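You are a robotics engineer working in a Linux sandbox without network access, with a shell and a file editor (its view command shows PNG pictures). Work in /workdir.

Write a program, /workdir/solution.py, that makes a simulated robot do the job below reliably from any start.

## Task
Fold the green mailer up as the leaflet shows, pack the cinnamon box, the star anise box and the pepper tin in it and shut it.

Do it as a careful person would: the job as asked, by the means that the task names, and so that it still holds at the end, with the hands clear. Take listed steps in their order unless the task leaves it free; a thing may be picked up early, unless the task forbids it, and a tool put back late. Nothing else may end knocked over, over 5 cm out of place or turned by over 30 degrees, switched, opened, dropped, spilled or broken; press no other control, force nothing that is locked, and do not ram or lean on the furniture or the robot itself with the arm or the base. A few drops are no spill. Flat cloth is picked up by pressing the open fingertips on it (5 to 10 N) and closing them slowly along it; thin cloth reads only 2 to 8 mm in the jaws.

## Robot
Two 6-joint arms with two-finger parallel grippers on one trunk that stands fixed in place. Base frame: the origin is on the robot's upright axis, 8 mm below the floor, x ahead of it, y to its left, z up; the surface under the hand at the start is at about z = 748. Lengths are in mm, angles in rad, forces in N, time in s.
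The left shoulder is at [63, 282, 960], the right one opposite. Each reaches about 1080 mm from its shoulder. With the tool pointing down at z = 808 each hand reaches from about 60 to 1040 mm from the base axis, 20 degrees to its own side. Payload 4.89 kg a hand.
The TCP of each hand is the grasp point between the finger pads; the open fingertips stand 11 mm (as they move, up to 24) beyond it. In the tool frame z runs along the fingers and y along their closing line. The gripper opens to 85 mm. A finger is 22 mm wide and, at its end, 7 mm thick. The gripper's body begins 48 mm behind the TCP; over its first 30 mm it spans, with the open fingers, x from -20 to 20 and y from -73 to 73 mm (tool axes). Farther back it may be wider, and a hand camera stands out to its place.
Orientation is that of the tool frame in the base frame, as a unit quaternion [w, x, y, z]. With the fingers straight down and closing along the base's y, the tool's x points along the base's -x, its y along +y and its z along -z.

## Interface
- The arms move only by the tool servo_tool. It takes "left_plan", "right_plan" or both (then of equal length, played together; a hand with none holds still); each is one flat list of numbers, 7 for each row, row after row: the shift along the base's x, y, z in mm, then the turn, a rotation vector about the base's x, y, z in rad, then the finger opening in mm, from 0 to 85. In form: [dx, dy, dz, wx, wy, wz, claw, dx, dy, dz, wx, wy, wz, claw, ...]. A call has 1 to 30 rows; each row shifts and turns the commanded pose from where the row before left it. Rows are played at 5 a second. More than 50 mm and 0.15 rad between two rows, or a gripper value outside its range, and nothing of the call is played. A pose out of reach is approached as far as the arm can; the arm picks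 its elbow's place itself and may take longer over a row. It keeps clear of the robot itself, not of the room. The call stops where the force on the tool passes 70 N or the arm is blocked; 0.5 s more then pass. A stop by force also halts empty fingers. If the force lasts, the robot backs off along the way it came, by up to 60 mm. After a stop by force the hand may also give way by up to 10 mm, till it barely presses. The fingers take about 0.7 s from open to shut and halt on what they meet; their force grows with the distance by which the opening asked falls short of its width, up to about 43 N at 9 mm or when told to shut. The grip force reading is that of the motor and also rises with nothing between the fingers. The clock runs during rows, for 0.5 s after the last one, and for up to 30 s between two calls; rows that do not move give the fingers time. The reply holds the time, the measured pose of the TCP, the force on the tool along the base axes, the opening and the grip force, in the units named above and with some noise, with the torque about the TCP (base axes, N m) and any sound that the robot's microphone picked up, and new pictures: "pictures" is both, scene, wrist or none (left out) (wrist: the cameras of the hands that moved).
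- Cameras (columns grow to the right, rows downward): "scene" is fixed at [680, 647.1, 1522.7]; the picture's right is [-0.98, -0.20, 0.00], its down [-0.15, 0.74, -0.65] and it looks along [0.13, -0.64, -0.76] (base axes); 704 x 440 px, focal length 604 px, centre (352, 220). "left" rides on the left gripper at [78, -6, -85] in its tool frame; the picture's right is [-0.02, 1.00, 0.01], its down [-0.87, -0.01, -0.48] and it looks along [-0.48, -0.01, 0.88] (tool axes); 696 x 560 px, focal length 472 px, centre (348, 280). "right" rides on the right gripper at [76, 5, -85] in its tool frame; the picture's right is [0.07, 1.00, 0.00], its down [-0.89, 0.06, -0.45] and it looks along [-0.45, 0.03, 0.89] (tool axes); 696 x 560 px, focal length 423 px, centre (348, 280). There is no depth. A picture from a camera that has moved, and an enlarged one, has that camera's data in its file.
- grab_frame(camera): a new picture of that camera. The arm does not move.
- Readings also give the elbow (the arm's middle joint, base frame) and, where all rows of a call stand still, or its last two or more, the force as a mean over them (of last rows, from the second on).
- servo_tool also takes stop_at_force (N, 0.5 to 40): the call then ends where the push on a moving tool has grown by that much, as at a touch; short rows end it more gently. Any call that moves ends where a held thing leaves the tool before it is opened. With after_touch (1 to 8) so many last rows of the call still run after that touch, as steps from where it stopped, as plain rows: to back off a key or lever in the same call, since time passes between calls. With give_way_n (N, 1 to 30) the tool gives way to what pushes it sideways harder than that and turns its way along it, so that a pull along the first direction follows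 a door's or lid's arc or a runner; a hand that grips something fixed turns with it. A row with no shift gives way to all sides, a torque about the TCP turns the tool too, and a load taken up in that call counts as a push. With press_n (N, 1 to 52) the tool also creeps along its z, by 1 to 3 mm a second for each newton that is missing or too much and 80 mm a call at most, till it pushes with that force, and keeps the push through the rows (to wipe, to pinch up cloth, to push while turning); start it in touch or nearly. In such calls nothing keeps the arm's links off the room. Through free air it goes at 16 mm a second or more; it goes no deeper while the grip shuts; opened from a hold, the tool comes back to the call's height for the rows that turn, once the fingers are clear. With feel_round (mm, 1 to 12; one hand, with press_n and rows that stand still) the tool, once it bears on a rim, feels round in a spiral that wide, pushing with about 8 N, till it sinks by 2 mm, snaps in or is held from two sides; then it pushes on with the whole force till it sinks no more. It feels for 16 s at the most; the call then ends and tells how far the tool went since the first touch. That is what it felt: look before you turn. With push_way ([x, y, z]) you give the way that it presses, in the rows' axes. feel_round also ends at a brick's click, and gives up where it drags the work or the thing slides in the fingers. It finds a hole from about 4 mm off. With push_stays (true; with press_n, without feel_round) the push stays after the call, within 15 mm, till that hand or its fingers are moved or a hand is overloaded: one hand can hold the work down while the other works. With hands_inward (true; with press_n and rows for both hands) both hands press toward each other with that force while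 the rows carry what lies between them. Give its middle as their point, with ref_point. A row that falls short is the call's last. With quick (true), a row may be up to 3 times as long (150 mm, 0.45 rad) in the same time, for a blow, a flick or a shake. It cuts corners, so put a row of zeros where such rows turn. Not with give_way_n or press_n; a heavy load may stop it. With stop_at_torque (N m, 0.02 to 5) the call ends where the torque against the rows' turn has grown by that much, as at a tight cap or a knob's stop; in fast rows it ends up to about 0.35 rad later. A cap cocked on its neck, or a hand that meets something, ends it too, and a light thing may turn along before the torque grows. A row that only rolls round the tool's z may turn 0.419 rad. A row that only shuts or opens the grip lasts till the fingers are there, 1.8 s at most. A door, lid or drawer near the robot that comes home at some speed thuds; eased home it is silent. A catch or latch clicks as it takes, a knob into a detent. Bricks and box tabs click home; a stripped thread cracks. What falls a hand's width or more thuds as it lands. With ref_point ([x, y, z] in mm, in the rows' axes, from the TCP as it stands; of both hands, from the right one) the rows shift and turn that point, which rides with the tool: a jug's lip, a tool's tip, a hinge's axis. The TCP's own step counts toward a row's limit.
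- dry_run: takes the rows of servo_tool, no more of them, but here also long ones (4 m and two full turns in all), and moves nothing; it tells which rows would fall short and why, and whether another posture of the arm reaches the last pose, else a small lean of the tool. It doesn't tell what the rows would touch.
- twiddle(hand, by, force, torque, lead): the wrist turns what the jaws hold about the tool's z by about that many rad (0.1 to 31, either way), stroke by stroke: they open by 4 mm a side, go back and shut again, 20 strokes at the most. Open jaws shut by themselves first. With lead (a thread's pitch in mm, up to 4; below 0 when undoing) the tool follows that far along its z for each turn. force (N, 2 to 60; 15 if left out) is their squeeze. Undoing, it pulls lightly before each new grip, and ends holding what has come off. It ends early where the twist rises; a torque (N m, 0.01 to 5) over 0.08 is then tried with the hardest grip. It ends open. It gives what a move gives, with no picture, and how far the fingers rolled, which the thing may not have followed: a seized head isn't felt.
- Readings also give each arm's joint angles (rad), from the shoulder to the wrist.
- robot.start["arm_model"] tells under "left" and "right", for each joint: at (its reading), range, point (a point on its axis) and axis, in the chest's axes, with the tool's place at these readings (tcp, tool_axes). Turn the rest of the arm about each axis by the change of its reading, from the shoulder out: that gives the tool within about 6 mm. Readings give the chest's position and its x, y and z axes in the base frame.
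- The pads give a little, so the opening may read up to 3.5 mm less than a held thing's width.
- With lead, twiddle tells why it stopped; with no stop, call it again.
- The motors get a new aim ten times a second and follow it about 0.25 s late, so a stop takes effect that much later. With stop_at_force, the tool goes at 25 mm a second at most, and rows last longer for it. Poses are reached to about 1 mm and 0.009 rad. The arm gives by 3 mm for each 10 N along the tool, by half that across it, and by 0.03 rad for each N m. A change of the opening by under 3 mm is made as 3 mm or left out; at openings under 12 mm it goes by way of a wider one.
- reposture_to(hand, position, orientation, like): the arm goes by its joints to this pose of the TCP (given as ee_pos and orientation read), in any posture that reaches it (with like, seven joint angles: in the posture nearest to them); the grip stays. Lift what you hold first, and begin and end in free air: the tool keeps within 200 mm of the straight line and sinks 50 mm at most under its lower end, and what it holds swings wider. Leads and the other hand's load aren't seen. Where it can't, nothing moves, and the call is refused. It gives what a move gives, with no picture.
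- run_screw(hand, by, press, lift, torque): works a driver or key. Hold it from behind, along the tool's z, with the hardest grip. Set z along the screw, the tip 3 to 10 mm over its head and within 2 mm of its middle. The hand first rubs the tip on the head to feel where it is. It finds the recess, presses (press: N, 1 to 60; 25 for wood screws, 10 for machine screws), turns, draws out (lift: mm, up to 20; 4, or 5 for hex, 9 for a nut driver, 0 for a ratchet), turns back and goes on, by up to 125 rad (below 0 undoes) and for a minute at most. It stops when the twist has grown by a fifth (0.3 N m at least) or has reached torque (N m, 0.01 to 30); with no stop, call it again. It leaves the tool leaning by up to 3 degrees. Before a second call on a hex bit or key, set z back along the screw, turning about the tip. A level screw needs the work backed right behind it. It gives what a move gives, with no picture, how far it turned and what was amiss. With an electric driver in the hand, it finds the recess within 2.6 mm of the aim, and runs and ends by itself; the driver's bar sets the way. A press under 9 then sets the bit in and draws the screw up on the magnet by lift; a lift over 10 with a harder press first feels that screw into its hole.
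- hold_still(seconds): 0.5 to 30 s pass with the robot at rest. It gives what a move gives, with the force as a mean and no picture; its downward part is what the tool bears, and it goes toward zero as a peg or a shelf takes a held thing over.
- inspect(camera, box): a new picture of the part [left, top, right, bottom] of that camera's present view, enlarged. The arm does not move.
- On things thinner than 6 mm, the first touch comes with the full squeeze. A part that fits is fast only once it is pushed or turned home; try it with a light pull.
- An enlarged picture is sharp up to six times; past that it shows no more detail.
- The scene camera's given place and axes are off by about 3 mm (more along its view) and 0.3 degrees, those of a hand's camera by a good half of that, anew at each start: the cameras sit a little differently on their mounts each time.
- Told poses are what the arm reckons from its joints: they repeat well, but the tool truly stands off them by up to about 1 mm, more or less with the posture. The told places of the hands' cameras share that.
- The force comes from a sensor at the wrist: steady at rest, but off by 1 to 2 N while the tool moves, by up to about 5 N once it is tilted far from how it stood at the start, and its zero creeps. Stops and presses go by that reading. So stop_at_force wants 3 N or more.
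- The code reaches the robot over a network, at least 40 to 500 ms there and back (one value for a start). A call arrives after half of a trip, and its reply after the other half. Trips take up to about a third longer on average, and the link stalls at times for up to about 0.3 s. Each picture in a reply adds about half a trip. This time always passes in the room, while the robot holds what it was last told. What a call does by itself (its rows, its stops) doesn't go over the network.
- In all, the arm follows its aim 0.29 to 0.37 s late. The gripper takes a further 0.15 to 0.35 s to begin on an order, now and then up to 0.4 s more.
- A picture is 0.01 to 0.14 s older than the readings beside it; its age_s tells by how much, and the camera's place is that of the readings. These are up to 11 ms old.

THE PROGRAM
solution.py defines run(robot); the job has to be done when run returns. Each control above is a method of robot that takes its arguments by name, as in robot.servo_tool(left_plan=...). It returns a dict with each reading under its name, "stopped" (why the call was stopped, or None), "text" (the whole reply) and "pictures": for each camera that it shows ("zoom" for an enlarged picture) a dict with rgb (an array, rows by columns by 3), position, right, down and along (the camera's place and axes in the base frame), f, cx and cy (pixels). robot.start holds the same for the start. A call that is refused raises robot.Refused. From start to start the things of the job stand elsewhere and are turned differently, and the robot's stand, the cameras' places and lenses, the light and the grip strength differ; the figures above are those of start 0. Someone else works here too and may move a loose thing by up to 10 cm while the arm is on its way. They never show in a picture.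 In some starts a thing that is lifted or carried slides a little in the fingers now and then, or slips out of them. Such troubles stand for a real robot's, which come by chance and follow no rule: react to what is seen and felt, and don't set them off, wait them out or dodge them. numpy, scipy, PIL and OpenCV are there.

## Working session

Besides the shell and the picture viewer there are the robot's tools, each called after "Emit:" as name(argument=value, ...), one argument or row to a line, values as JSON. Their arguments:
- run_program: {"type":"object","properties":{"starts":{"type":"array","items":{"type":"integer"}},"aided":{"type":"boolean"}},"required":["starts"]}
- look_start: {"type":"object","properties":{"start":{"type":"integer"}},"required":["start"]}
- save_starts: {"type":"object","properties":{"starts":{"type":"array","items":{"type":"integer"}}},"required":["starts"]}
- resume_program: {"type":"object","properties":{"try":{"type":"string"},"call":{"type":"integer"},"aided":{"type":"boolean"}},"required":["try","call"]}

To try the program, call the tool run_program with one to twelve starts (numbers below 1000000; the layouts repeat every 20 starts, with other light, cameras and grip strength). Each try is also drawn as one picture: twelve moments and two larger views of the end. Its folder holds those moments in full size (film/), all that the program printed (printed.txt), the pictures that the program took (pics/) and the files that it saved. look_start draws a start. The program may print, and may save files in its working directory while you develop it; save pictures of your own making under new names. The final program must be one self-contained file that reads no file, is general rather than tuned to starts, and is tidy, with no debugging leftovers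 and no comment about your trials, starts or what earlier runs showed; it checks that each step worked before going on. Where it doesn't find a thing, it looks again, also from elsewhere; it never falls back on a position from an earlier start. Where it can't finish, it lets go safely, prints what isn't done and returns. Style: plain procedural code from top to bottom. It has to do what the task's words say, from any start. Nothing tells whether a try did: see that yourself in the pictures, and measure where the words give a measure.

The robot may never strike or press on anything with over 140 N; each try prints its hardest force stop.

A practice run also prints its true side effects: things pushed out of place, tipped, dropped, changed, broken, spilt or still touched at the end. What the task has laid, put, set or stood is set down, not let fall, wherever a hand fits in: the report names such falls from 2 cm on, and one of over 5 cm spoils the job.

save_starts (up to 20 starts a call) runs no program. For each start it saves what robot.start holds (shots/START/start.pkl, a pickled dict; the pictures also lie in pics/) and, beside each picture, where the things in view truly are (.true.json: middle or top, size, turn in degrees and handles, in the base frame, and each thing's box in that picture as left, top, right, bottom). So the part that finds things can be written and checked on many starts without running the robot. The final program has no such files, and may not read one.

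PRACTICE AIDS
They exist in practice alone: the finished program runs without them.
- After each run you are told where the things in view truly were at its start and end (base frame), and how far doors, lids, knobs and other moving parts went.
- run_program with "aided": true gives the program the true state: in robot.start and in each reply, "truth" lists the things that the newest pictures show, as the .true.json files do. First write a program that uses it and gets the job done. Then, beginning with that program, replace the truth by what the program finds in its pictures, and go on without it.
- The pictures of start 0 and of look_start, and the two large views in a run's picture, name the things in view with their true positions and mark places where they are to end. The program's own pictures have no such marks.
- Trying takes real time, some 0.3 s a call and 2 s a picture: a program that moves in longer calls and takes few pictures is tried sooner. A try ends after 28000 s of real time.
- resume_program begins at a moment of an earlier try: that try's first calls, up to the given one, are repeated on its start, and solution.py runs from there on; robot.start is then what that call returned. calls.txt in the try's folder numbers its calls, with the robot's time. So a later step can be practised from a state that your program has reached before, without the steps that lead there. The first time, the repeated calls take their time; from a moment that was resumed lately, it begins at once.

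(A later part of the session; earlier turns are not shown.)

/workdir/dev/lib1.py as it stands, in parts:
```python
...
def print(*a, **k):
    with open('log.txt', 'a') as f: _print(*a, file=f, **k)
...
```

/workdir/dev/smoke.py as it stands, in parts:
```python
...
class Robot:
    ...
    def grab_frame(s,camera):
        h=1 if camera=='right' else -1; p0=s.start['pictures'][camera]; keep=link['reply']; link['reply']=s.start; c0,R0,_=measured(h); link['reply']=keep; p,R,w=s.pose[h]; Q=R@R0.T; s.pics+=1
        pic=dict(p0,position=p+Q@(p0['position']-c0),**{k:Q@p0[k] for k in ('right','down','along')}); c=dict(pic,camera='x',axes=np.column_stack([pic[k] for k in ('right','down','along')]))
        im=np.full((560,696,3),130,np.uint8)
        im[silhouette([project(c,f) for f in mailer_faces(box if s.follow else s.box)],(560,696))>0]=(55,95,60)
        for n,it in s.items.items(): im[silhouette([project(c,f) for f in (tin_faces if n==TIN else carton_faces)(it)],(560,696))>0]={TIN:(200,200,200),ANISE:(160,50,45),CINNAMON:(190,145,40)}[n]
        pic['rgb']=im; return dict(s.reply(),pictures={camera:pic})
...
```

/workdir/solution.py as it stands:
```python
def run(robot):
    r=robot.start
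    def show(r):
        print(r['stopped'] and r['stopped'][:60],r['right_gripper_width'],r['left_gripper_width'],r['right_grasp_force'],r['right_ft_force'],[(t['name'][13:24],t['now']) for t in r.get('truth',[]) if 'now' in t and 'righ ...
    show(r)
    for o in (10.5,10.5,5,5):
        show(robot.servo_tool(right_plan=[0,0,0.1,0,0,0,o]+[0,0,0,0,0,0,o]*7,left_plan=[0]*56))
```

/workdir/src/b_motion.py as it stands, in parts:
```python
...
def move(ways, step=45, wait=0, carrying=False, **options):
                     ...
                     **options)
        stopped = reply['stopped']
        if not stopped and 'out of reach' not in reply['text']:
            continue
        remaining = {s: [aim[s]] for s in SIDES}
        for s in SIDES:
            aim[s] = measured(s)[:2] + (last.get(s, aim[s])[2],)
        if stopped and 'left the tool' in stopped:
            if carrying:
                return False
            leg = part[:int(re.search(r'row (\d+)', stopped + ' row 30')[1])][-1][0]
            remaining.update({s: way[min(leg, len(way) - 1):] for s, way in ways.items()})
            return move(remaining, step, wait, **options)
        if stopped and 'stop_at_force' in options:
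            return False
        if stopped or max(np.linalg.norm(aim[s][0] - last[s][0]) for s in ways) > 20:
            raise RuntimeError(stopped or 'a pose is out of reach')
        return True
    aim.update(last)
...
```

```bash
cd /workdir && cat src/e_spices.py; cat dev/hook.py dev/build.py
```

```text
# ---------------------------------------------------------------- handling the spices

def hand_for(place):
    return 1 if place[1] < box['y'] else -1


def go_over(s, pose):
    """Takes an empty hand to a pose by a way that lies above the open lid."""
    top = box['z'] + 2 * box['H'] + 2 * box['b'] + 45
    move({s: [(np.maximum(p[0], [-np.inf, -np.inf, top]), p[1], p[2]) for p in (aim[s], pose)] + [pose]}, wait=2)


def stand_by(s):
    """Takes a hand out of the other's way."""
    pose = viewing(s, np.array([np.clip(box['x'], 480, 650), box['y'] - s * 320, box['z']]), 420, back=10)
    if np.linalg.norm(pose[0] - aim[s][0]) > 30:
        go_over(s, pose)


def place_of(name):
    return frame(spices[name])[0]


def inside(name):
    return all(abs(from_base(place_of(name), box)[:2]) < [box['a'], box['b']])


def look_for(name, place, distance):
    s = hand_for(place)
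    stand_by(-s)
    go_over(s, viewing(s, place, distance))
    return find_spice(name, snapshots([s]))


def seek(name):
    """Looks for a spice where it was last, then all over the table; tells whether it was found."""
    places = [place_of(name)] if name in spices else []
    places += [[np.clip(box['x'] + x, 400, 800), y, box['z']] for y in (-380, -150, 380, 150) for x in (0, 200)]
    return any(look_for(name, np.clip(place, [330, -450, 0], [860, 450, np.inf]), 430) for place in places)


def locate(name):
    """Takes a close look at a spice, wherever it has got to; gives the side of the hand above it.
    One that went into the mailer and is seen nowhere else may lie askew there."""
    for _ in range(4):
        place = place_of(name)
        by_the_lid = abs(from_base(place, box)[0]) < box['a'] + 120
        if look_for(name, place, 350 if by_the_lid else 280):
            if np.linalg.norm(place_of(name) - place) < 40:
                return hand_for(place)
        elif not seek(name):
            break
    if not inside(name):
        raise RuntimeError(f'the {name} was not found')
    return hand_for(place_of(name))


def packing_grip(name):
    """Where, in a spice's frame, the fingertips go, and how the tool leans to keep clear of the lid."""
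    if name == CINNAMON:
        return np.array([15 - spices[name]['length'] / 2, 0, 8]), rot(Z, -90) @ tool(1, 0, -5, -90)
    return 9 * Z, rot(Z, -90) @ tool(1, 0, -22, -90)


def grip_strain(name, tips, axes):
    return strain(hand_for(place_of(name)), at(tips, axes, 60, spices[name]))


def easy_grip(name):
    """A grip in the middle that leans no more than the arm's reach asks."""
    leans = sorted(range(-30, 31, 5), key=lambda lean: abs(lean + 5))
    return min([(9 * Z, rot(Z, -90) @ tool(1, 0, lean, -90)) for lean in leans],
               key=lambda grip: grip_strain(name, *grip))


def holding(s, name):
    opening = reading(s, 'gripper_width')
    return opening > aim[s][2] + 1.2 and abs(opening - spices[name]['width']) < 6


def pick(s, name, tips, lean):
    """Picks a spice up from the table, unless it is moved meanwhile; tells whether the hand holds it."""
    spice = spices[name]
    position, axes, width = at(tips, lean, spice['width'], spice)
    move({s: [(position + z * Z, axes, width + 26) for z in (110, 40)]}, wait=2)
    if find_spice(name, snapshots([s])) and np.linalg.norm(place_of(name) - frame(spice)[0]) > 6:
        return False
    spices[name] = spice
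    if move({s: (position, axes, width + 26)}, step=5, stop_at_force=6):
        move({s: opened(s, width - 4)}, wait=4)
        if holding(s, name) and carry(s, name, shifted(s, 36 * Z), step=12):
            spice['width'] = measured(s)[2]
            return True
    move({s: opened(s, width + 26)}, wait=2)
    return False


def carry(s, name, way, step=30):
    """Carries a spice; where it slips out, notes the place and gives False."""
    kept = move({s: way}, step=step, wait=2, carrying=True) and holding(s, name)
    if not kept:
        spices[name]['x'], spices[name]['y'], _ = measured(s)[0]
    return kept


def clearance(points):
    """How far points lie outside the way of the blank to its site and the room that folding needs."""
    a, b, H = sizes()
    x, y, _ = from_base(points, site).T
    beside = np.maximum(abs(x) - (a + 2 * H + 90), y - 125 - outward())
    swept = np.vstack([face for place in course(wrap(site['yaw'] - box['yaw'])) for face in mailer_faces(place)])
    hull = cv2.convexHull(np.float32(np.vstack([swept] + mailer_faces(box))[:, :2]))
    outside = [-cv2.pointPolygonTest(hull, (float(p[0]), float(p[1])), True) - 15 for p in points]
    return np.min([beside, abs(x) - (a + H + 90), outside], 0)


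def outward():
    """How far a mailer that lies too near the robot is pushed away once its lid is up."""
    return np.clip(460 - site['x'], 0, 85)


def free_place(name):
    """The handiest bare place on the table that is out of the way."""
    here = place_of(name)
    places = np.array([[site['x'] + x, site['y'] - hand_for(here) * y, box['z']]
                       for x in range(-80, 281, 20) for y in range(260, 441, 15)])
    cost = np.linalg.norm(places - here, axis=1) / 20 + np.maximum(abs(places[:, 1]) - 370, 0) / 3
    cost += 3 * np.maximum(spices[name]['width'] / 2 + 20 - clearance(places), 0)
    cost += np.maximum(45 - table_margin(places), 0) + 3 * np.maximum(abs(places[:, 0] - 655) - 195, 0)
    for other in spices.keys() - {name}:
        cost += 3 * np.maximum(105 - np.linalg.norm(places - place_of(other), axis=1), 0)
    patches = places[:, None] + [(x, y, 0) for x in range(-60, 61, 3) for y in range(-45, 46, 3)]
    foreign = np.linalg.norm(patches - here, axis=2) > spices[name]['length'] / 2 + 25
    roughness = []
    for picture in table['pictures']:
        image = cv2.GaussianBlur(np.log(picture['rgb'].astype(np.float32) + 6), (0, 0), 1)
        edges = np.float32(cv2.morphologyEx(image, cv2.MORPH_GRADIENT, np.ones((5, 5))).max(2) > 0.12)
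        busy = sample(np.maximum(edges, picture['hidden']), project(picture, patches), 1.0)
        roughness.append((busy * foreign).mean(1))
    return places[np.argmin(cost + np.minimum(600 * np.min(roughness, 0), 60))]


def put_aside(name):
    """Moves a spice to a free place if it lies in the way or cannot be gripped for packing."""
    for _ in range(8):
        spice = spices[name]
        if not grip_strain(name, *packing_grip(name)) and clearance(np.vstack(spice['faces'](spice))).min() > 0:
            return
        s = locate(name)
        x, y, _ = free_place(name)
        goal, (tips, axes) = {**spices[name], 'x': x, 'y': y, 'yaw': 0}, easy_grip(name)
        if pick(s, name, tips, axes) and carry(s, name, [at(tips + z * Z, axes, aim[s][2], goal) for z in (36, 15)]):
            move({s: shifted(s, -18 * Z)}, step=2, stop_at_force=4)
            move({s: opened(s, goal['width'] + 26)}, wait=2)
            spices[name] = goal
        locate(name)
    raise RuntimeError(f'the {name} could not be put aside')


def berth(name):
    """Where in the mailer a spice is to lie: anise and pepper at the back of the two ends, clear of
    the lid's wings, and the cinnamon between them."""
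    a, b, H = sizes()
    anise, tin, cinnamon = (spices[other]['width'] for other in (ANISE, TIN, CINNAMON))
    spare = 2 * a - anise - tin - cinnamon - 43
    right, left = a - 19.5 - 0.3 * spare - anise, 14 + 0.35 * spare + tin - a
    if name == CINNAMON:
        return np.array([(left + right) / 2, 4, 3])
    if name == TIN:
        return np.array([left - tin / 2, b - 7 - tin / 2, 3])
    return np.array([right + anise / 2, b - 7 - spices[name]['length'] / 2, 3])


def lay_in(s, name):
    """Picks a spice up and lays it in its berth. Near an end of the mailer the hand leans away from the wall."""
    a, b, H = sizes()
    tips, axes = packing_grip(name)
    if not pick(s, name, tips, axes):
        return
    end, width, opening = {ANISE: 1, TIN: -1, CINNAMON: 0}[name], spices[name]['width'], aim[s][2]
    tips, axes, tilt, half = rot(Z, 90) @ tips, rot(Z, 90) @ axes, rot(Y, -end * 22), end * width / 2 * X

    def above(x, y, z):
        return at(berth(name) - half + tilt @ (tips + half) + [end * (3.5 - x), y, z], tilt @ axes, opening)

    x, y, _ = fingertips(s)
    x = s * max(s * x, a + 170)
    way = [at(place, axes, opening) for place in ([x, max(y, 25), 45], [x, 25, 45], [s * (a + 110), -15, H + 35])]
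    way += [above(15, -20 if end else -8, H + 30), above(15, 0, H + 10)]
    if carry(s, name, way) and carry(s, name, above(0, 0, 22), step=10):
        move({s: above(0, 0, -2)}, step=2, stop_at_force=4)
        move({s: opened(s, width + 3)}, wait=2)
        move({s: opened(s, width + 9)}, wait=2)
        move({s: shifted(s, -70 * (tilt @ axes)[:, 2])}, step=8)
        spices[name]['x'], spices[name]['y'], _ = to_base(berth(name), box)
    else:
        look()


def nudge(s, name):
    """Brings a spice in the mailer nearer to its berth: a carton is pushed, the tin is drawn by its top."""
    a, b, H = sizes()

    def finger(place, z):
        x, y = np.clip(place[:2], [24 - a, 16 - b], [a - 24, b - 28])
        axes = tool(1, -x / 4, -(y + 30) / 3.5, -90)
        return at([x, y, z + extent(axes, -Z)], axes)

    start, goal = from_base(place_of(name), box), berth(name)
    if name != TIN:
        way = np.sign(goal - start) * X if abs(goal[0] - start[0]) > 5 else Y
        rear = ((start - from_base(np.vstack(carton_faces(spices[name])), box)) @ way).max() + 12
        start, goal = start - (rear + 3) * way, start + ((goal - start) @ way - rear) * way
    go_over(s, finger(start * X - 10 * Y, H + 50))
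    move({s: finger(start, H + 10)}, step=20, wait=2)
    move({s: finger(start, 7)}, step=4, stop_at_force=3)
    z = fingertips(s)[2] - extent(aim[s][1], -Z) + (-2 if name == TIN else 2)
    move({s: [finger(start, z), finger(goal, z)]}, step=3, stop_at_force=12)
    move({s: [shifted(s, 25 * Z), finger(goal * X - 10 * Y, H + 50)]}, step=15)


def draw_away(s, distance):
    """Draws the mailer away from one side, where a spice lies too near to it for the hand."""
    look()
    hold_front_wall(-s, goal={**site, 'y': box['y'] + s * distance})
    let_go(-s)
    look()


def pack(attempt, name):
    """Gets a spice into its berth, clear of the wings and the flap, wherever it falls or is moved on the way."""
    nudges = 0
    for _ in range(10):
        s = locate(name)
        place = from_base(place_of(name), box)
        if inside(name):
            front = from_base(np.vstack(spices[name]['faces'](spices[name])), box)[:, 1].min()
            if abs(place - berth(name))[0] < 6 and front > 12 - box['b'] or nudges == 3:
                return
            nudge(s, name)
            nudges += 1
        elif abs(place[0]) < box['a'] + 68:
            draw_away(s, box['a'] + 83 - abs(place[0]))
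        elif grip_strain(name, *packing_grip(name)):
            put_aside(name)
        else:
            lay_in(s, name)
    raise RuntimeError(f'the {name} kept getting away')




# ======== development add-on
import pickle as _pk, sys as _sys, traceback as _tb
np.set_printoptions(precision=1, suppress=True, linewidth=200)
def _log(*a):
    with open('log.txt', 'a') as f: print(*a, file=f)
_T = {}; _seen = {}; _n = [0]; _ab = lambda n: ''.join(w[0] for w in n.split()); _f = lambda v: ' '.join('%.0f' % x for x in v)
def _note(r):
    for t in r.get('truth', []):
        o = _T.get(t['name'])
        if o and 'now' not in t and 'inside' not in t['name'] and 'left_ee_pos' in r and t['name'] in LOOKS:
            s = min(SIDES.values(), key=lambda s: np.linalg.norm(np.subtract(r[s + '_ee_pos'], t['centre'])))
            d = np.subtract(t['centre'], r[s + '_ee_pos']) @ Rotation.from_quat(np.roll(r[s + '_orientation'], -1)).as_matrix()
            if np.linalg.norm(np.subtract(t['centre'], o['centre'])) > 4:
                _log('  MOVED' if np.linalg.norm(d) > 110 else '. held', _n[0], t['name'][:4], _f(o['centre']), '>', _f(t['centre']), 'rel', _f(d), 'tilt', t['tilt'])
    _T.update({t['name'].replace('green mailer ', ''): t for t in r.get('truth', [])})
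_call = call
def call(control, **k):
    r = _call(control, **k); _note(r); _n[0] += 1
    fr = _sys._getframe(1)
    while fr.f_code.co_name in ('move', 'rise', 'carry'): fr = fr.f_back
    now = {_ab(n): t['now'] for n, t in sorted(_T.items()) if 'now' in t}
    ch = {a: v for a, v in now.items() if abs(v - _seen.get(a, 0)) > 1.5}; _seen.update(ch); m = _T.get('green mailer')
    o = '. %d %s:%d t=%.0f ' % (_n[0], fr.f_code.co_name, fr.f_lineno - fr.f_code.co_firstlineno, r['time'])
    o += ' '.join('%s[%s] w%.1f F[%s]' % (SIDES[s][0].upper(), _f(fingertips(s)), measured(s)[2], _f(force(s))) for s in SIDES if f'{SIDES[s]}_plan' in k or np.linalg.norm(force(s)) > 8)
    o += ' ' + ' '.join('%s=%.0f' % kv for kv in ch.items())
    if m: o += ' box %s %.0f%s' % (_f(from_base(np.array(m['centre']), box)[:2]), wrap(m['yaw'] - box['yaw']), ' tilt %d' % m['tilt'] if m['tilt'] else '')
    _log(o)
    odd = [l[:170] for l in r['text'].split('\n') if not re.match('time|left_|right_|chest|left joints|right joints|stop|hardest', l)]
    if odd: _log('  !', _n[0], fr.f_code.co_name, odd)
    if r['stopped']: _log('. !' if 'stop_at_force' in k or 'left the tool' in r['stopped'] and fr.f_code.co_name not in ('pick', 'lay_in', 'put_aside') else '  !', _n[0], fr.f_code.co_name, r['stopped'][:110])
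    return r
def snapshots(sides):
    out = []
    for s in sides:
        r = link['robot'].grab_frame(camera=SIDES[s]); _note(r); _n[0] += 1; out += pictures_of(r)
        _pk.dump(dict(box=_plain(box), spices={n: _plain(v) for n, v in spices.items()}, T=_T, pose=measured(s), by=_sys._getframe(1).f_code.co_name), open('snap%03d.pkl' % _n[0], 'wb'))
    return out
_plain = lambda d: {k: v if isinstance(v, str) else float(v) for k, v in d.items() if k != 'faces'}
def _errs():
    m = _T.get('green mailer')
    if not m: return 'at %s ' % _f([box['x'], box['y'], box['yaw']])
    e = [*from_base(np.array(m['centre']), box)[:2], wrap(m['yaw'] - box['yaw'])]
    return ' err %s ' % _f(e) * int(np.abs(e).max() > 1.5) + ' '.join('%s %.0f/%.0f' % (_ab(n), box[n], _T[n]['now']) for n in HINGES if n in _T and abs(box[n] - _T[n]['now']) > 12)
_cur = {}
def _wrap(title, step):
    def inner(attempt, *a):
        if attempt >= _TRIES: raise SystemExit
        open('states.txt', 'a').write(repr((title, attempt, _n[0], _plain(box), {n: _plain(v) for n, v in spices.items()}, _plain(site))) + '\n')
        _cur.update(n=_n[0], before=dict(_seen), name=step.__name__, a=a, attempt=attempt)
        try: step(attempt, *a)
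        except Exception as e:
            _log('  EXC', repr(e)[:110], *['%s:%d' % (f.name, f.lineno) for f in _tb.extract_tb(e.__traceback__)][1:]); raise
    return inner
_look = look
def look(*d, **k):
    try: _look(*d, **k)
    finally:
        if _sys._getframe(1).f_code.co_name == 'achieve':
            a = _cur['a']; m = _T.get('green mailer')
            ch = ' '.join('%s=%.0f' % (k, v) for k, v in _seen.items() if abs(v - _cur['before'].get(k, 0)) > 4) if _T else ' '.join('%s~%.0f' % (_ab(k), box[k]) for k in d)
            o = '%s%s%s @%d ' % (_cur['name'], ''.join(' %s' % str(x)[:4] for x in a), ' AGAIN' * _cur['attempt'], _cur['n']) + ch + ' |' + _errs()
            if _cur['name'] == 'prepare':
                _pk.dump(dict(points=table.get('points'), pictures=[{k: p[k] for k in ('rgb', 'hidden', 'camera', 'position', 'axes', 'f', 'cx', 'cy')} for p in table.get('pictures', [])[:2]]), open('table.pkl', 'wb'))
                o += ' site %s abH %s' % (_f([site.get('x', 0), site.get('y', 0)]), np.array(sizes()))
                Hs = [np.linalg.norm(np.subtract(_T[n]['pivot'], m['centre'])) for n in ('left wall top', 'right wall top') if n in _T]
                if m: o += ' off %s' % np.array([*np.array(sizes()) - [*np.array(m['size'][:2]) / 2, np.mean(Hs) - m['size'][0] / 2], box['z'] - m['foot_top_z'][0]])
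            if _cur['name'] == 'pack' and a[0] in _T:
                t = _T[a[0]]; o += ' lies %s yaw %.0f tilt %d aim %s' % (_f(np.subtract(t['centre'], m['centre']) @ rot(Z, m['yaw'])), wrap(t['yaw'] - m['yaw'] - 90, 180) * (a[0] != TIN), t['tilt'], _f(berth(a[0])[:2]))
            _log(o)
_run = run; _steps = steps
def steps():
    S = _steps()
    if _RESUME: del S[:[e[0] for e in S].index(_RESUME[0])]
    if _LAST: del S[[_LAST in e[0] for e in S].index(True) + 1:]
    return [(t, g, _wrap(t, f), *a) for t, g, f, *a in S]
def run(robot):
    _note(robot.start)
    if _RESUME:
        title, _, _n[0], b, sp, st = _RESUME; box.update(b, faces=mailer_faces); site.update(st)
        import os
        if os.path.exists(_TABLE): table.update(_pk.load(open(_TABLE, 'rb')))
        spices.update({n: dict(v, faces=tin_faces if n == TIN else carton_faces) for n, v in sp.items()})
    try: _run(robot)
    except SystemExit: pass
    except Exception: _log('  CRASH', _tb.format_exc()[-600:])
    _log('end t=%.0f' % link['reply']['time'])
"""build.py [final] | [last=<title part>] [from=<run>.<start>:<title part>] [try=k] [tries=n] [add=file]"""
import sys,glob
A=dict(a.split('=') if '=' in a else (a,1) for a in sys.argv[1:])
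src=''.join(open(f).read() for f in sorted(glob.glob('/workdir/src/*.py')))
if 'final' not in A:
    res=None
    if 'from' in A:
        n,t=A['from'].split(':'); n,st=n.split('.'); d='/workdir/runs/%03d_start%s'%(int(n),st)
        res=[e for e in map(eval,open(d+'/states.txt')) if t in e[0]][int(A.get('try',0))]; print('resume',d.split('/')[-1],'call',res[2])
    if 'add' in A: src+=open(A['add']).read()
    src+=open('/workdir/dev/hook.py').read()+'_RESUME = %r\n_LAST = %r\n_TRIES = %s\n_TABLE = %r\n'%(res,A.get('last'),A.get('tries',9),res and d+'/table.pkl')
open('/workdir/solution.py','w').write(src); compile(src,'s','exec')
```

```bash
cd /workdir && cat dev/rollstat.py dev/lg.sh dev/odd.sh dev/last.sh dev/rep.py; cat solution.py | head -40; ls runs | tail -30
```

```text
"""per roll_side: hinge angles after each phase"""
import glob,re,sys
for d in sorted(glob.glob('/workdir/runs/*')):
    if int(d.split('/')[-1][:3])<int(sys.argv[1]): continue
    try: L=open(d+'/log.txt').read().split('\n')
    except Exception: continue
    st={}; cur=[]; abH=''
    for i,l in enumerate(L):
        m=re.search(r'abH \[(.*?)\]',l)
        if m: abH=' '.join('%.0f'%float(v) for v in m[1].split())
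        if l.startswith('. '): st.update({k:int(v) for k,v in re.findall(r' (\w+)=(-?\d+)',l)})
        if re.match(r'\. \d+ roll_side:',l): cur.append((dict(st),l,'click' in L[i+1]))
        if l.startswith('roll_side') and cur:
            s='l' if '-1' in l[:12] else 'r'; S=s.upper(); sg=-1 if s=='l' else 1
            def at(k): 
                e=cur[k]; F=re.search(S+r'\[.*?F\[(.*?)\]',e[1]); return '%d/%d/%d'%(e[0].get(s+'ow',0),e[0].get(s+'wt',0),e[0].get(s+'iw',0))+('F%s'%F[1].split()[2] if F and k in(5,9) else '')
            b=re.search(r'box (\S+) (\S+) (\S+)',cur[5][1])
            if len(cur)>11: print(d.split('/')[-1].replace('_start','.')[1:],abH,s,'bw%d w%d'%(cur[4][0].get('bw',0),cur[4][0].get(s+'lw',0)),'e%d,%d'%(cur[5][0].get(s+'fe',0),cur[5][0].get(s+'be',0)),'dx%d'%(sg*int(b[1])) if b else '',*[at(k) for k in (5,8,9)],'ck',[k-9 for k,e in enumerate(cur) if e[2]])
            cur=[]
# lg.sh run.start from to
d=/workdir/runs/$(printf %03d ${1%.*})_start${1#*.}; awk -v a=$2 -v b=$3 '$1=="." && $2+0>=a && $2+0<=b' $d/log.txt | sed 's/^\. //; s/ t=[0-9]*//; s/-0\b/0/g; s/\.0 F/ F/g; s/  */ /g' | cut -c1-${4:-150}
# only the unusual lines of the last n runs
cd /workdir; for d in $(ls -d runs/*|tail -${1:-1}); do echo "== ${d#runs/} $(tail -1 $d/log.txt)"; grep -v '^\. ' $d/log.txt | grep -v "heard: click" | grep 'AGAIN\|^  ' | sed 's/; the commanded.*//; s/, approached as far as the arm can//' | cut -c1-160; done
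cd /workdir; for d in $(ls -d runs/*|tail -${1:-1}); do echo "== $d"; grep -v '^\. ' $d/log.txt | sed "s/^  ! \([0-9]*\) [a-z_]* \['heard: click'\]/click\1/; s/ *|$//; s/_front_wall/F/; s/_back_wall/B/; s/ yaw -\?0//; s/ tilt 0//" | cut -c1-170 | tr '\n' ';' | sed 's/;  /\n  /g'; echo; done
import glob
def rep(old,new,n=1):
    hits=[f for f in glob.glob('/workdir/src/*.py')+['/workdir/dev/hook.py'] if old in open(f).read()]
    assert len(hits)==1 or (n==0 and hits),(len(hits),old)
    for f in hits:
        s=open(f).read(); assert n==0 or s.count(old)==n,(s.count(old),old); open(f,'w').write(s.replace(old,new))
def redef(name,new):
    import re
    for f in glob.glob('/workdir/src/*.py'):
        s=open(f).read(); m=re.search(r'^def %s\(.*?(?=^\S|\Z)'%name,s,re.S|re.M)
        if m: open(f,'w').write(s[:m.start()]+(new.strip('\n')+'\n\n\n' if new else '')+s[m.end():]); return
    assert 0,name
def run(robot):
    r=robot.start
    def show(r):
        print(r['stopped'] and r['stopped'][:60],r['right_gripper_width'],r['left_gripper_width'],r['right_grasp_force'],r['right_ft_force'],[(t['name'][13:24],t['now']) for t in r.get('truth',[]) if 'now' in t and 'right' in t['name'] and 'wall' in t['name']])
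    show(r)
    for o in (10.5,10.5,5,5):
        show(robot.servo_tool(right_plan=[0,0,0.1,0,0,0,o]+[0,0,0,0,0,0,o]*7,left_plan=[0]*56))
050_start114
050_start115
050_start116
050_start118
050_start119
050_start124
050_start130
051_start114
052_start114
053_start114
054_start114
055_start114
055_start117
055_start118
055_start121
056_start118
057_start200
057_start203
057_start205
057_start206
059_start222
059_start224
059_start227
059_start228
059_start229
059_start230
060_start222
060_start227
061_start227
062_start222
```

```bash
cd /workdir && ls runs/059_start222 runs/059_start222/pics | head -120 | tr '\n' ' '; echo; sed -n '268,322p' runs/059_start222/calls.txt | cut -c1-150; cat runs/059_start222/printed.txt | cut -c1-250 | head
```

```text
runs/059_start222: calls.txt film film.png pics printed.txt solution.py  runs/059_start222/pics: 000_left.json 000_left.png 000_right.json 000_right.png 000_scene.json 000_scene.png 002_right.json 002_right.png 003_left.json 003_left.png 006_right.json 006_right.png 007_left.json 007_left.png 009_right.json 009_right.png 010_left.json 010_left.png 020_right.json 020_right.png 021_left.json 021_left.png 025_left.json 025_left.png 028_left.json 028_left.png 039_left.json 039_left.png 043_right.json 043_right.png 045_right.json 045_right.png 056_right.json 056_right.png 060_left.json 060_left.png 062_left.json 062_left.png 073_left.json 073_left.png 076_right.json 076_right.png 077_left.json 077_left.png 086_right.json 086_right.png 087_left.json 087_left.png 108_right.json 108_right.png 109_left.json 109_left.png 132_right.json 132_right.png 133_left.json 133_left.png 146_right.json 146_right.png 147_left.json 147_left.png 163_right.json 163_right.png 164_left.json 164_left.png 181_right.json 181_right.png 182_left.json 182_left.png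 1879_right.json 1879_right.png 1880_left.json 1880_left.png 1902_right.json 1902_right.png 1903_left.json 1903_left.png 1924_right.json 1924_right.png 1925_left.json 1925_left.png 197_right.json 197_right.png 198_left.json 198_left.png 217_right.json 217_right.png 218_left.json 218_left.png 236_right.json 236_right.png 237_left.json 237_left.png 254_right.json 254_right.png 255_left.json 255_left.png 274_right.json 274_right.png 275_left.json 275_left.png 305_right.json 305_right.png 306_left.json 306_left.png 323_right.json 323_right.png 324_left.json 324_left.png 342_right.json 342_right.png 343_left.json 
268 627.4 s servo_tool
269 629.0 s servo_tool
270 633.3 s servo_tool
271 635.3 s servo_tool
272 636.7 s servo_tool
273 638.7 s servo_tool
274 640.3 s servo_tool
275 641.7 s servo_tool
276 644.2 s servo_tool
277 644.3 s grab_frame
278 644.5 s grab_frame
279 648.2 s servo_tool
280 650.0 s servo_tool
281 652.0 s servo_tool
282 654.6 s servo_tool
283 657.4 s servo_tool
284 659.8 s servo_tool
285 666.5 s servo_tool
286 668.1 s servo_tool
287 670.5 s servo_tool
288 672.7 s servo_tool
289 674.1 s servo_tool
290 675.5 s servo_tool
291 677.5 s servo_tool
292 679.0 s servo_tool
293 680.0 s servo_tool
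294 682.6 s servo_tool
295 682.7 s grab_frame
296 682.9 s grab_frame
297 686.7 s servo_tool
298 688.5 s servo_tool
299 690.5 s servo_tool
300 694.1 s servo_tool
301 697.1 s servo_tool
302 699.2 s servo_tool
303 702.2 s servo_tool
304 706.4 s servo_tool
305 710.6 s servo_tool
306 714.0 s servo_tool
307 718.4 s servo_tool
308 720.4 s servo_tool
309 722.5 s servo_tool
310 724.6 s servo_tool
311 726.2 s servo_tool
312 728.0 s servo_tool
313 729.8 s servo_tool
314 731.6 s servo_tool
315 733.3 s servo_tool
316 735.1 s servo_tool
317 736.9 s servo_tool
318 738.6 s servo_tool
319 740.5 s servo_tool
320 742.4 s servo_tool
321 744.3 s servo_tool
322 746.2 s servo_tool
Trouble in trying to roll and lock the right side: stopped in row 6 (right hand): the force on the tool passed its limit at 77 N (the readings are from after the stop); the commanded pose is now the measured one
Trouble in trying to roll and lock the right side: stopped in row 3 (right hand): the force on the tool passed its limit at 77 N (the readings are from after the stop); the commanded pose is now the measured one
Stopped, since the tries to roll and lock the right side failed. Not done: roll and lock the right side, pack the star anise box, pack the pepper tin, pack the cinnamon box, fold the right wing, fold the tuck flap, fold the left wing, shut the lid
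```

```bash
cd /workdir && python3 dev/rollstat.py 47 | cut -c1-150
```

```text
47.11 91 55 53 l bw93 w1 e94,96 dx0 90/67/32F36 90/88/53 90/99/59F13 ck [9]
47.11 91 55 53 r bw91 w1 e110,111 dx-1 91/94/12F29 90/96/44 90/99/58F14 ck [4]
47.12 90 54 57 l bw93 w1 e93,95 dx-2 90/66/31F29 88/78/62 88/87/77F2 ck [9]
47.12 90 54 57 r bw91 w1 e103,104 dx0 91/98/16F22 90/98/39 90/98/62F5 ck [8]
47.57 91 56 55 l bw92 w1 e96,97 dx-1 91/65/26F27 88/93/49 88/98/62F7 ck [5]
47.57 91 56 55 r bw91 w1 e99,100 dx-1 91/98/25F19 88/96/43 88/93/69F0 ck [5]
47.7 81 56 58 l bw93 w1 e93,95 dx-1 90/67/33F38 88/86/57 88/98/62F15 ck [8]
47.7 81 56 58 r bw91 w1 e93,95 dx0 90/98/26F18 88/96/41 90/99/60F11 ck [8]
47.8 85 56 53 l bw92 w1 e105,104 dx-1 91/95/19F24 89/98/42 89/98/62F3 ck [8]
47.8 85 56 53 r bw91 w2 e95,97 dx0 89/98/26F15 88/96/40 88/96/62F2 ck [8]
48.100 94 53 52 l bw92 w0 e112,112 dx-2 91/90/17F30 88/98/44 88/98/61F7 ck [8]
48.100 94 53 52 r bw90 w1 e109,110 dx-1 91/92/18F29 90/98/43 90/98/61F6 ck [4]
48.101 94 56 55 l bw85 w2 e97,97 dx-3 91/92/26F23 88/94/46 88/94/66F4 ck [9]
48.101 94 56 55 r bw91 w1 e105,106 dx1 91/96/18F22 89/94/44 89/98/61F6 ck [4]
48.109 90 54 61 l bw91 w0 e99,99 dx-1 91/98/21F25 89/98/42 89/98/63F11 ck [3]
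48.109 90 54 61 r bw91 w1 e108,109 dx-1 91/93/18F29 89/98/44 89/98/63F12 ck [9]
48.113 86 51 53 l bw91 w0 e99,99 dx0 91/98/25F21 88/96/43 88/98/62F4 ck [6]
48.113 86 51 53 r bw91 w3 e102,103 dx0 91/96/22F22 88/96/47 88/98/62F3 ck [4]
50.114 96 54 61 l bw92 w0 e107,107 dx-1 91/93/20F27 89/98/45 89/98/63F13 ck [9]
50.114 96 54 61 r bw90 w1 e100,100 dx0 91/98/25F22 88/94/45 88/87/78F1 ck [6]
50.115 90 52 53 l bw91 w0 e111,112 dx-1 91/94/11F33 88/97/44 88/80/86F8 ck [8]
50.115 90 52 53 r bw91 w2 e105,105 dx-1 91/96/18F30 88/95/48 88/98/62F8 ck [10]
50.116 86 57 63 l bw92 w0 e93,95 dx0 90/98/27F18 88/96/40 88/96/67F8 ck [9]
50.116 86 57 63 r bw90 w1 e102,102 dx-2 91/98/17F27 89/97/41 89/97/62F16 ck [6]
50.118 85 51 52 l bw92 w0 e103,104 dx-2 91/96/18F26 87/98/42 89/98/61F6 ck [9]
50.118 85 51 52 r bw92 w2 e107,107 dx-1 91/96/14F27 88/98/42 88/98/61F4 ck [3]
50.119 95 56 59 l bw92 w0 e108,109 dx-1 91/95/14F31 90/98/42 90/98/61F14 ck [8]
50.119 95 56 59 r bw91 w1 e108,108 dx0 91/95/15F28 90/98/41 90/98/62F-1 ck [10]
50.124 90 52 54 l bw86 w2 e109,104 dx-1 91/88/17F28 89/95/45 89/95/64F-0 ck [4]
50.124 90 52 54 r bw91 w1 e103,104 dx0 91/98/14F26 90/99/38 90/99/58F13 ck [5]
50.130 86 50 52 l bw90 w0 e100,99 dx-3 91/98/23F22 88/92/49 88/98/61F6 ck [9]
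50.130 86 50 52 r bw90 w2 e96,96 dx0 91/98/29F17 89/96/42 89/99/58F6 ck [4]
55.114 96 54 61 l bw90 w0 e104,104 dx0 91/96/18F24 90/98/42 90/98/63F12 ck [8]
55.114 96 54 61 r bw90 w6 e94,96 dx-2 90/98/25F22 89/96/46 89/98/63F13 ck [8]
55.117 91 56 55 l bw86 w3 e112,104 dx-1 91/86/19F23 90/94/45 90/97/61F10 ck [8]
55.117 91 56 55 r bw91 w1 e93,95 dx-1 90/98/24F18 88/98/41 88/98/62F8 ck [4]
55.118 85 51 52 l bw91 w0 e109,110 dx-1 91/94/15F29 89/98/44 89/98/61F5 ck [8]
55.118 85 51 52 r bw91 w1 e104,105 dx-1 91/98/16F24 89/97/41 89/97/59F9 ck [10]
55.121 94 56 55 l bw86 w2 e111,103 dx-1 91/86/20F26 88/94/47 88/96/65F4 ck [5]
55.121 94 56 55 r bw91 w1 e104,103 dx0 91/96/20F24 88/98/42 88/98/61F9 ck [3]
60.222 91 57 62 l bw93 w0 e106,107 dx0 91/94/17F26 89/98/41 89/98/63F14 ck [8]
60.222 91 57 62 r bw91 w1 e94,94 dx0 89/98/28F16 88/94/44 88/98/62F10 ck [8]
60.227 81 56 58 l bw79 w7 e116,98 dx-1 91/74/28F32 88/76/68 88/72/94F1 ck []
61.227  l bw82 w4 e115,97 dx-1 91/83/27F28 90/88/52 90/92/71F4 ck [10]
```

```bash
cd /workdir && cat > dev/probe.py <<'EOF'
def run(robot):
    r=robot.grab_frame(camera='scene'); s=robot.start
    ab=lambda n:''.join(w[0] for w in n.replace('green mailer ','').split())
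    print([round(v) for v in s.get('left_ee_pos',[])],[round(v) for v in s.get('right_ee_pos',[])],s.get('left_gripper_width'),s.get('left_ft_force'),s.get('right_ft_force'))
    print([(t['centre'],t['yaw']) for t in r['truth'] if t['name']=='green mailer'],' '.join('%s=%.0f'%(ab(t['name']),t['now']) for t in r['truth'] if 'now' in t))
EOF
cp dev/probe.py solution.py
```

```text
(no output)
```

Emit:
resume_program(
  try="059_start222",
  call=299,
  aided=true,
)

```text
start 222: the program ran to its end; ended at 691 s after 1 calls; force stops 0; side effects: spice mailer front is still touched; picture: runs/063_start222/film.png
truly, at the start (base frame, mm): green mailer middle [685.0, 19.0, 738.0], turned -55.0 degrees; cinnamon box middle [674.0, -313.0, 746.0], turned 80.0 degrees; green mailer inside top [688.0, 21.0, 739.0], turned -55.0 degrees; star anise box middle [550.0, 256.0, 746.0], turned 27.0 degrees; pepper tin middle [645.0, 316.0, 745.0], turned -60.0 degrees; green mailer right front ear middle [678.0, -122.0, 738.0], turned to -0.0 degrees (shut 90.0, open 0.0); green mailer right inner wall middle [792.0, -136.0, 738.0], turned to -0.0 degrees (shut 90.0, open 0.0); green mailer right wall top middle [773.0, -109.0, 738.0], turned to -0.0 degrees (shut 90.0, open 0.0); green mailer left inner wall middle [577.0, 174.0, 738.0], turned to -0.0 degrees (shut 90.0, open 0.0); green mailer right outer wall middle [754.0, -81.0, 738.0], turned to -0.0 degrees (shut 90.0, open 0.0); green mailer left wall top middle [596.0, 146.0, 738.0], turned to -0.0 degrees (shut 90.0, open 0.0); green mailer front wall middle [613.0, -31.0, 738.0], turned to 0.0 degrees (shut 90.0, open 0.0); green mailer left back ear middle [691.0, 159.0, 738.0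], turned to 0.0 degrees (shut 90.0, open 0.0); green mailer left outer wall middle [615.0, 118.0, 738.0], turned to -0.0 degrees (shut 90.0, open 0.0); green mailer left lid wing middle [769.0, 202.0, 738.0], turned to 0.0 degrees (shut 90.0, open 0.0); green mailer right back ear middle [819.0, -24.0, 738.0], turned to 0.0 degrees (shut 90.0, open 0.0)
truly, at the end (base frame, mm): green mailer middle [625.0, 20.0, 738.0], turned -90.0 degrees; cinnamon box middle [767.0, -331.0, 746.0], turned 0.0 degrees; green mailer inside top [630.0, 20.0, 739.0], turned -90.0 degrees; star anise box middle [766.0, 369.0, 746.0], turned 0.0 degrees; pepper tin middle [646.0, 369.0, 745.0], turned -60.0 degrees; green mailer left front ear middle [594.0, 108.0, 767.0], turned to 89.5 degrees (shut 90.0, open 0.0); green mailer front wall middle [569.0, 21.0, 768.0], turned to 90.7 degrees (shut 90.0, open 0.0); green mailer left wall top middle [626.0, 108.0, 799.0], turned to 94.6 degrees (shut 90.0, open 0.0); green mailer left inner wall middle [626.0, 104.0, 769.0], turned to 84.7 degrees (shut 90.0, open 0.0); green mailer left outer wall middle [626.0, 111.0, 769.0], turned to 89.6 degrees (shut 90.0, open 0.0); green mailer left back ear middle [658.0, 107.0, 767.0], turned to 89.5 degrees (shut 90.0, open 0.0); green mailer back wall middle [682.0, 20.0, 769.0], turned to 90.5 degrees (shut 90.0, open 0.0); green mailer lid middle [681.0, 20.0, 854.0], turned to -0.3 degrees (shut 90.0, open 0.0); green mailer left lid wing middle [682.0, 122.0, 855.0], turned to 0.6 degrees (shut 90.0, open 0.0); green mailer right front ear middle [593.0, -65.0, 767.0], turned to 93.5 degrees (shut 90.0, open 0.0); green mailer right back ear middle [657.0, -65.0, 767.0], turned to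 93.6 degrees (shut 90.0, open 0.0)
truly, parts that move: green mailer right front ear turns from 90 (shut) to 0 (open) degrees: -0 at the start, -14.3 to 172 on the way, 93.5 at the end; green mailer right inner wall turns from 90 (shut) to 0 (open) degrees: -0 at the start, -0 to 54.3 on the way, 24.9 at the end; green mailer right wall top turns from 90 (shut) to 0 (open) degrees: -0 at the start, -0 to 4.7 on the way, 1.2 at the end; green mailer left inner wall turns from 90 (shut) to 0 (open) degrees: -0 at the start, -0 to 109.1 on the way, 84.7 at the end; green mailer right outer wall turns from 90 (shut) to 0 (open) degrees: -0 at the start, -0.1 to 82 on the way, 37.7 at the end; green mailer left wall top turns from 90 (shut) to 0 (open) degrees: -0 at the start, -0.4 to 98.3 on the way, 94.6 at the end; green mailer front wall turns from 90 (shut) to 0 (open) degrees: 0 at the start, 0 to 143.3 on the way, 90.7 at the end; green mailer left back ear turns from 90 (shut) to 0 (open) degrees: 0 at the start, -41.8 to 172 on the way, 89.5 at the end
[570, 72, 799] [516, -147, 996] 3.2 [-3.1, -1.9, 22.5] [2.1, -1.9, -1.1]
[([625.0, 20.0, 738.0], -90.0)] lfe=90 fw=91 lwt=95 liw=85 low=90 lbe=90 bw=90 l=-0 llw=1 rfe=94 rbe=94
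```

Emit:
resume_program(
  try="059_start222",
  call=304,
  aided=true,
)

```text
start 222: the program ran to its end; ended at 707 s after 1 calls; force stops 0; side effects: spice mailer front is still touched; spice mailer right inner is still touched; picture: runs/064_start222/film.png
truly, at the start (base frame, mm): green mailer middle [685.0, 19.0, 738.0], turned -55.0 degrees; cinnamon box middle [674.0, -313.0, 746.0], turned 80.0 degrees; green mailer inside top [688.0, 21.0, 739.0], turned -55.0 degrees; star anise box middle [550.0, 256.0, 746.0], turned 27.0 degrees; pepper tin middle [645.0, 316.0, 745.0], turned -60.0 degrees; green mailer right front ear middle [678.0, -122.0, 738.0], turned to -0.0 degrees (shut 90.0, open 0.0); green mailer right inner wall middle [792.0, -136.0, 738.0], turned to -0.0 degrees (shut 90.0, open 0.0); green mailer right wall top middle [773.0, -109.0, 738.0], turned to -0.0 degrees (shut 90.0, open 0.0); green mailer left inner wall middle [577.0, 174.0, 738.0], turned to -0.0 degrees (shut 90.0, open 0.0); green mailer right outer wall middle [754.0, -81.0, 738.0], turned to -0.0 degrees (shut 90.0, open 0.0); green mailer left wall top middle [596.0, 146.0, 738.0], turned to -0.0 degrees (shut 90.0, open 0.0); green mailer front wall middle [613.0, -31.0, 738.0], turned to 0.0 degrees (shut 90.0, open 0.0); green mailer left back ear middle [691.0, 159.0, 738.0], turned to 0.0 degrees (shut 90.0, open 0.0); green mailer left outer wall middle [615.0, 118.0, 738.0], turned to -0.0 degrees (shut 90.0, open 0.0); green mailer left lid wing middle [769.0, 202.0, 738.0], turned to 0.0 degrees (shut 90.0, open 0.0); green mailer right back ear middle [819.0, -24.0, 738.0], turned to 0.0 degrees (shut 90.0, open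 0.0)
truly, at the end (base frame, mm): green mailer middle [626.0, 40.0, 738.0], turned -90.0 degrees; cinnamon box middle [767.0, -331.0, 746.0], turned 0.0 degrees; green mailer inside top [630.0, 40.0, 739.0], turned -90.0 degrees; star anise box middle [766.0, 369.0, 746.0], turned 0.0 degrees; green mailer right inner wall middle [625.0, -55.0, 832.0], turned to 33.5 degrees (shut 90.0, open 0.0); green mailer right wall top middle [625.0, -66.0, 801.0], turned to 4.6 degrees (shut 90.0, open 0.0); green mailer front wall middle [569.0, 41.0, 768.0], turned to 90.2 degrees (shut 90.0, open 0.0); green mailer right outer wall middle [625.0, -58.0, 768.0], turned to 75.2 degrees (shut 90.0, open 0.0); green mailer right lid wing middle [681.0, -62.0, 855.0], turned to 0.9 degrees (shut 90.0, open 0.0); green mailer right front ear middle [593.0, -45.0, 767.0], turned to 93.4 degrees (shut 90.0, open 0.0); green mailer left inner wall middle [626.0, 124.0, 769.0], turned to 84.7 degrees (shut 90.0, open 0.0); green mailer left wall top middle [626.0, 128.0, 799.0], turned to 94.6 degrees (shut 90.0, open 0.0); green mailer right back ear middle [657.0, -45.0, 767.0], turned to 93.5 degrees (shut 90.0, open 0.0); green mailer left outer wall middle [626.0, 131.0, 769.0], turned to 89.6 degrees (shut 90.0, open 0.0); green mailer back wall middle [682.0, 40.0, 769.0], turned to 90.1 degrees (shut 90.0, open 0.0); green mailer lid middle [682.0, 40.0, 855.0], turned to 0.6 degrees (shut 90.0, open 0.0)
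truly, parts that move: green mailer right front ear turns from 90 (shut) to 0 (open) degrees: -0 at the start, -0 to 93.5 on the way, 93.4 at the end; green mailer right inner wall turns from 90 (shut) to 0 (open) degrees: -0 at the start, -0 to 33.5 on the way, 33.5 at the end; green mailer right wall top turns from 90 (shut) to 0 (open) degrees: -0 at the start, -0 to 4.6 on the way, 4.6 at the end; green mailer left inner wall turns from 90 (shut) to 0 (open) degrees: -0 at the start, -0 to 84.7 on the way, 84.7 at the end; green mailer right outer wall turns from 90 (shut) to 0 (open) degrees: -0 at the start, -0 to 75.2 on the way, 75.2 at the end; green mailer left wall top turns from 90 (shut) to 0 (open) degrees: -0 at the start, -0 to 94.6 on the way, 94.6 at the end; green mailer front wall turns from 90 (shut) to 0 (open) degrees: 0 at the start, 0 to 90.9 on the way, 90.2 at the end; green mailer left back ear turns from 90 (shut) to 0 (open) degrees: 0 at the start, 0 to 0 on the way, 0 at the end
[569, 72, 790] [616, -84, 830] 2.7 [0.8, -0.6, -0.8] [0.8, -2.0, 0.4]
[([626.0, 40.0, 738.0], -90.0)] riw=34 rwt=5 fw=90 row=75 rlw=1 rfe=93 liw=85 lwt=95 rbe=94 low=90 bw=90 l=1
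```

```bash
cd /workdir && python3 dev/build.py "from=60.222:roll and lock the right" "last=roll and lock the right" tries=1 && grep -o "_RESUME = .*" solution.py | grep -o "'[xyzabH]': [-0-9.]*\|'yaw': [-0-9.]*" | tr '\n' ' '
python3 - <<'EOF'
s=open('/workdir/solution.py').read()
s=s.replace("            if carrying:\n                return False\n","            link['n']=link.get('n',0)+1\n            if link['n']>4: raise SystemExit\n            if carrying:\n                return False\n")
open('/workdir/solution.py','w').write(s)
EOF
```

```text
resume 060_start222 call 300
'z': 735.009419535364 'a': 90.74593974733179 'b': 56.644574400814335 'H': 61.459165540250225 'x': 627.8756277336453 'y': 17.69186121730426 'yaw': -89.85171283925945 'x': 766.4490651134561 'y': 370.9364809053022 'z': 735.009419535364 'yaw': 0.03771653142658238 'x': 645.6062788125054 'y': 369.69844486818124 'z': 735.009419535364 'yaw': 0.0 'x': 766.7081818814825 'y': -331.07772612050053 'z': 735.009419535364 'yaw': 0.38523380602987345 'x': 625.9502613273166 'y': 20.0 'z': 735.009419535364 'yaw': -90.0 
```

Emit:
resume_program(
  try="059_start222",
  call=296,
  aided=true,
)

```text
start 222: the program ran to its end; ended at 751 s after 29 calls; force stops 0; side effects: none; picture: runs/065_start222/film.png
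truly, at the start (base frame, mm): green mailer middle [685.0, 19.0, 738.0], turned -55.0 degrees; cinnamon box middle [674.0, -313.0, 746.0], turned 80.0 degrees; green mailer inside top [688.0, 21.0, 739.0], turned -55.0 degrees; star anise box middle [550.0, 256.0, 746.0], turned 27.0 degrees; pepper tin middle [645.0, 316.0, 745.0], turned -60.0 degrees; green mailer right front ear middle [678.0, -122.0, 738.0], turned to -0.0 degrees (shut 90.0, open 0.0); green mailer right inner wall middle [792.0, -136.0, 738.0], turned to -0.0 degrees (shut 90.0, open 0.0); green mailer right wall top middle [773.0, -109.0, 738.0], turned to -0.0 degrees (shut 90.0, open 0.0); green mailer left inner wall middle [577.0, 174.0, 738.0], turned to -0.0 degrees (shut 90.0, open 0.0); green mailer right outer wall middle [754.0, -81.0, 738.0], turned to -0.0 degrees (shut 90.0, open 0.0); green mailer left wall top middle [596.0, 146.0, 738.0], turned to -0.0 degrees (shut 90.0, open 0.0); green mailer front wall middle [613.0, -31.0, 738.0], turned to 0.0 degrees (shut 90.0, open 0.0); green mailer left back ear middle [691.0, 159.0, 738.0], turned to 0.0 degrees (shut 90.0, open 0.0); green mailer left outer wall middle [615.0, 118.0, 738.0], turned to -0.0 degrees (shut 90.0, open 0.0); green mailer left lid wing middle [769.0, 202.0, 738.0], turned to 0.0 degrees (shut 90.0, open 0.0); green mailer right back ear middle [819.0, -24.0, 738.0], turned to 0.0 degrees (shut 90.0, open 0.0)
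truly, at the end (base frame, mm): green mailer middle [628.0, 23.0, 738.0], turned -90.0 degrees; cinnamon box middle [767.0, -331.0, 746.0], turned 0.0 degrees; green mailer inside top [633.0, 23.0, 739.0], turned -90.0 degrees; star anise box middle [766.0, 369.0, 746.0], turned 0.0 degrees; pepper tin middle [646.0, 369.0, 745.0], turned -60.0 degrees; green mailer left lid wing middle [682.0, 125.0, 855.0], turned to 0.5 degrees (shut 90.0, open 0.0); green mailer right lid wing middle [683.0, -78.0, 855.0], turned to 1.4 degrees (shut 90.0, open 0.0); green mailer tuck flap middle [680.0, 23.0, 936.0], turned to -0.0 degrees (shut 90.0, open 0.0); green mailer left wall top middle [628.0, 111.0, 799.0], turned to 94.6 degrees (shut 90.0, open 0.0); green mailer right wall top middle [629.0, -64.0, 800.0], turned to 84.2 degrees (shut 90.0, open 0.0); green mailer left outer wall middle [628.0, 114.0, 769.0], turned to 89.6 degrees (shut 90.0, open 0.0); green mailer left inner wall middle [628.0, 107.0, 769.0], turned to 84.7 degrees (shut 90.0, open 0.0); green mailer right outer wall middle [629.0, -67.0, 769.0], turned to 89.6 degrees (shut 90.0, open 0.0); green mailer right inner wall middle [628.0, -60.0, 770.0], turned to 95.1 degrees (shut 90.0, open 0.0); green mailer lid middle [683.0, 23.0, 854.0], turned to 1.4 degrees (shut 90.0, open 0.0); green mailer front wall middle [572.0, 23.0, 768.0], turned to 90.2 degrees (shut 90.0, open 0.0)
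truly, parts that move: green mailer right front ear turns from 90 (shut) to 0 (open) degrees: -0 at the start, -14.3 to 172 on the way, 89.7 at the end; green mailer right inner wall turns from 90 (shut) to 0 (open) degrees: -0 at the start, -0 to 100 on the way, 95.1 at the end; green mailer right wall top turns from 90 (shut) to 0 (open) degrees: -0 at the start, -0 to 97.9 on the way, 84.2 at the end; green mailer left inner wall turns from 90 (shut) to 0 (open) degrees: -0 at the start, -0 to 109.1 on the way, 84.7 at the end; green mailer right outer wall turns from 90 (shut) to 0 (open) degrees: -0 at the start, -0.1 to 90.7 on the way, 89.6 at the end; green mailer left wall top turns from 90 (shut) to 0 (open) degrees: -0 at the start, -0.4 to 98.3 on the way, 94.6 at the end; green mailer front wall turns from 90 (shut) to 0 (open) degrees: 0 at the start, 0 to 143.3 on the way, 90.2 at the end; green mailer left back ear turns from 90 (shut) to 0 (open) degrees: 0 at the start, -41.8 to 172 on the way, 89.5 at the end
```

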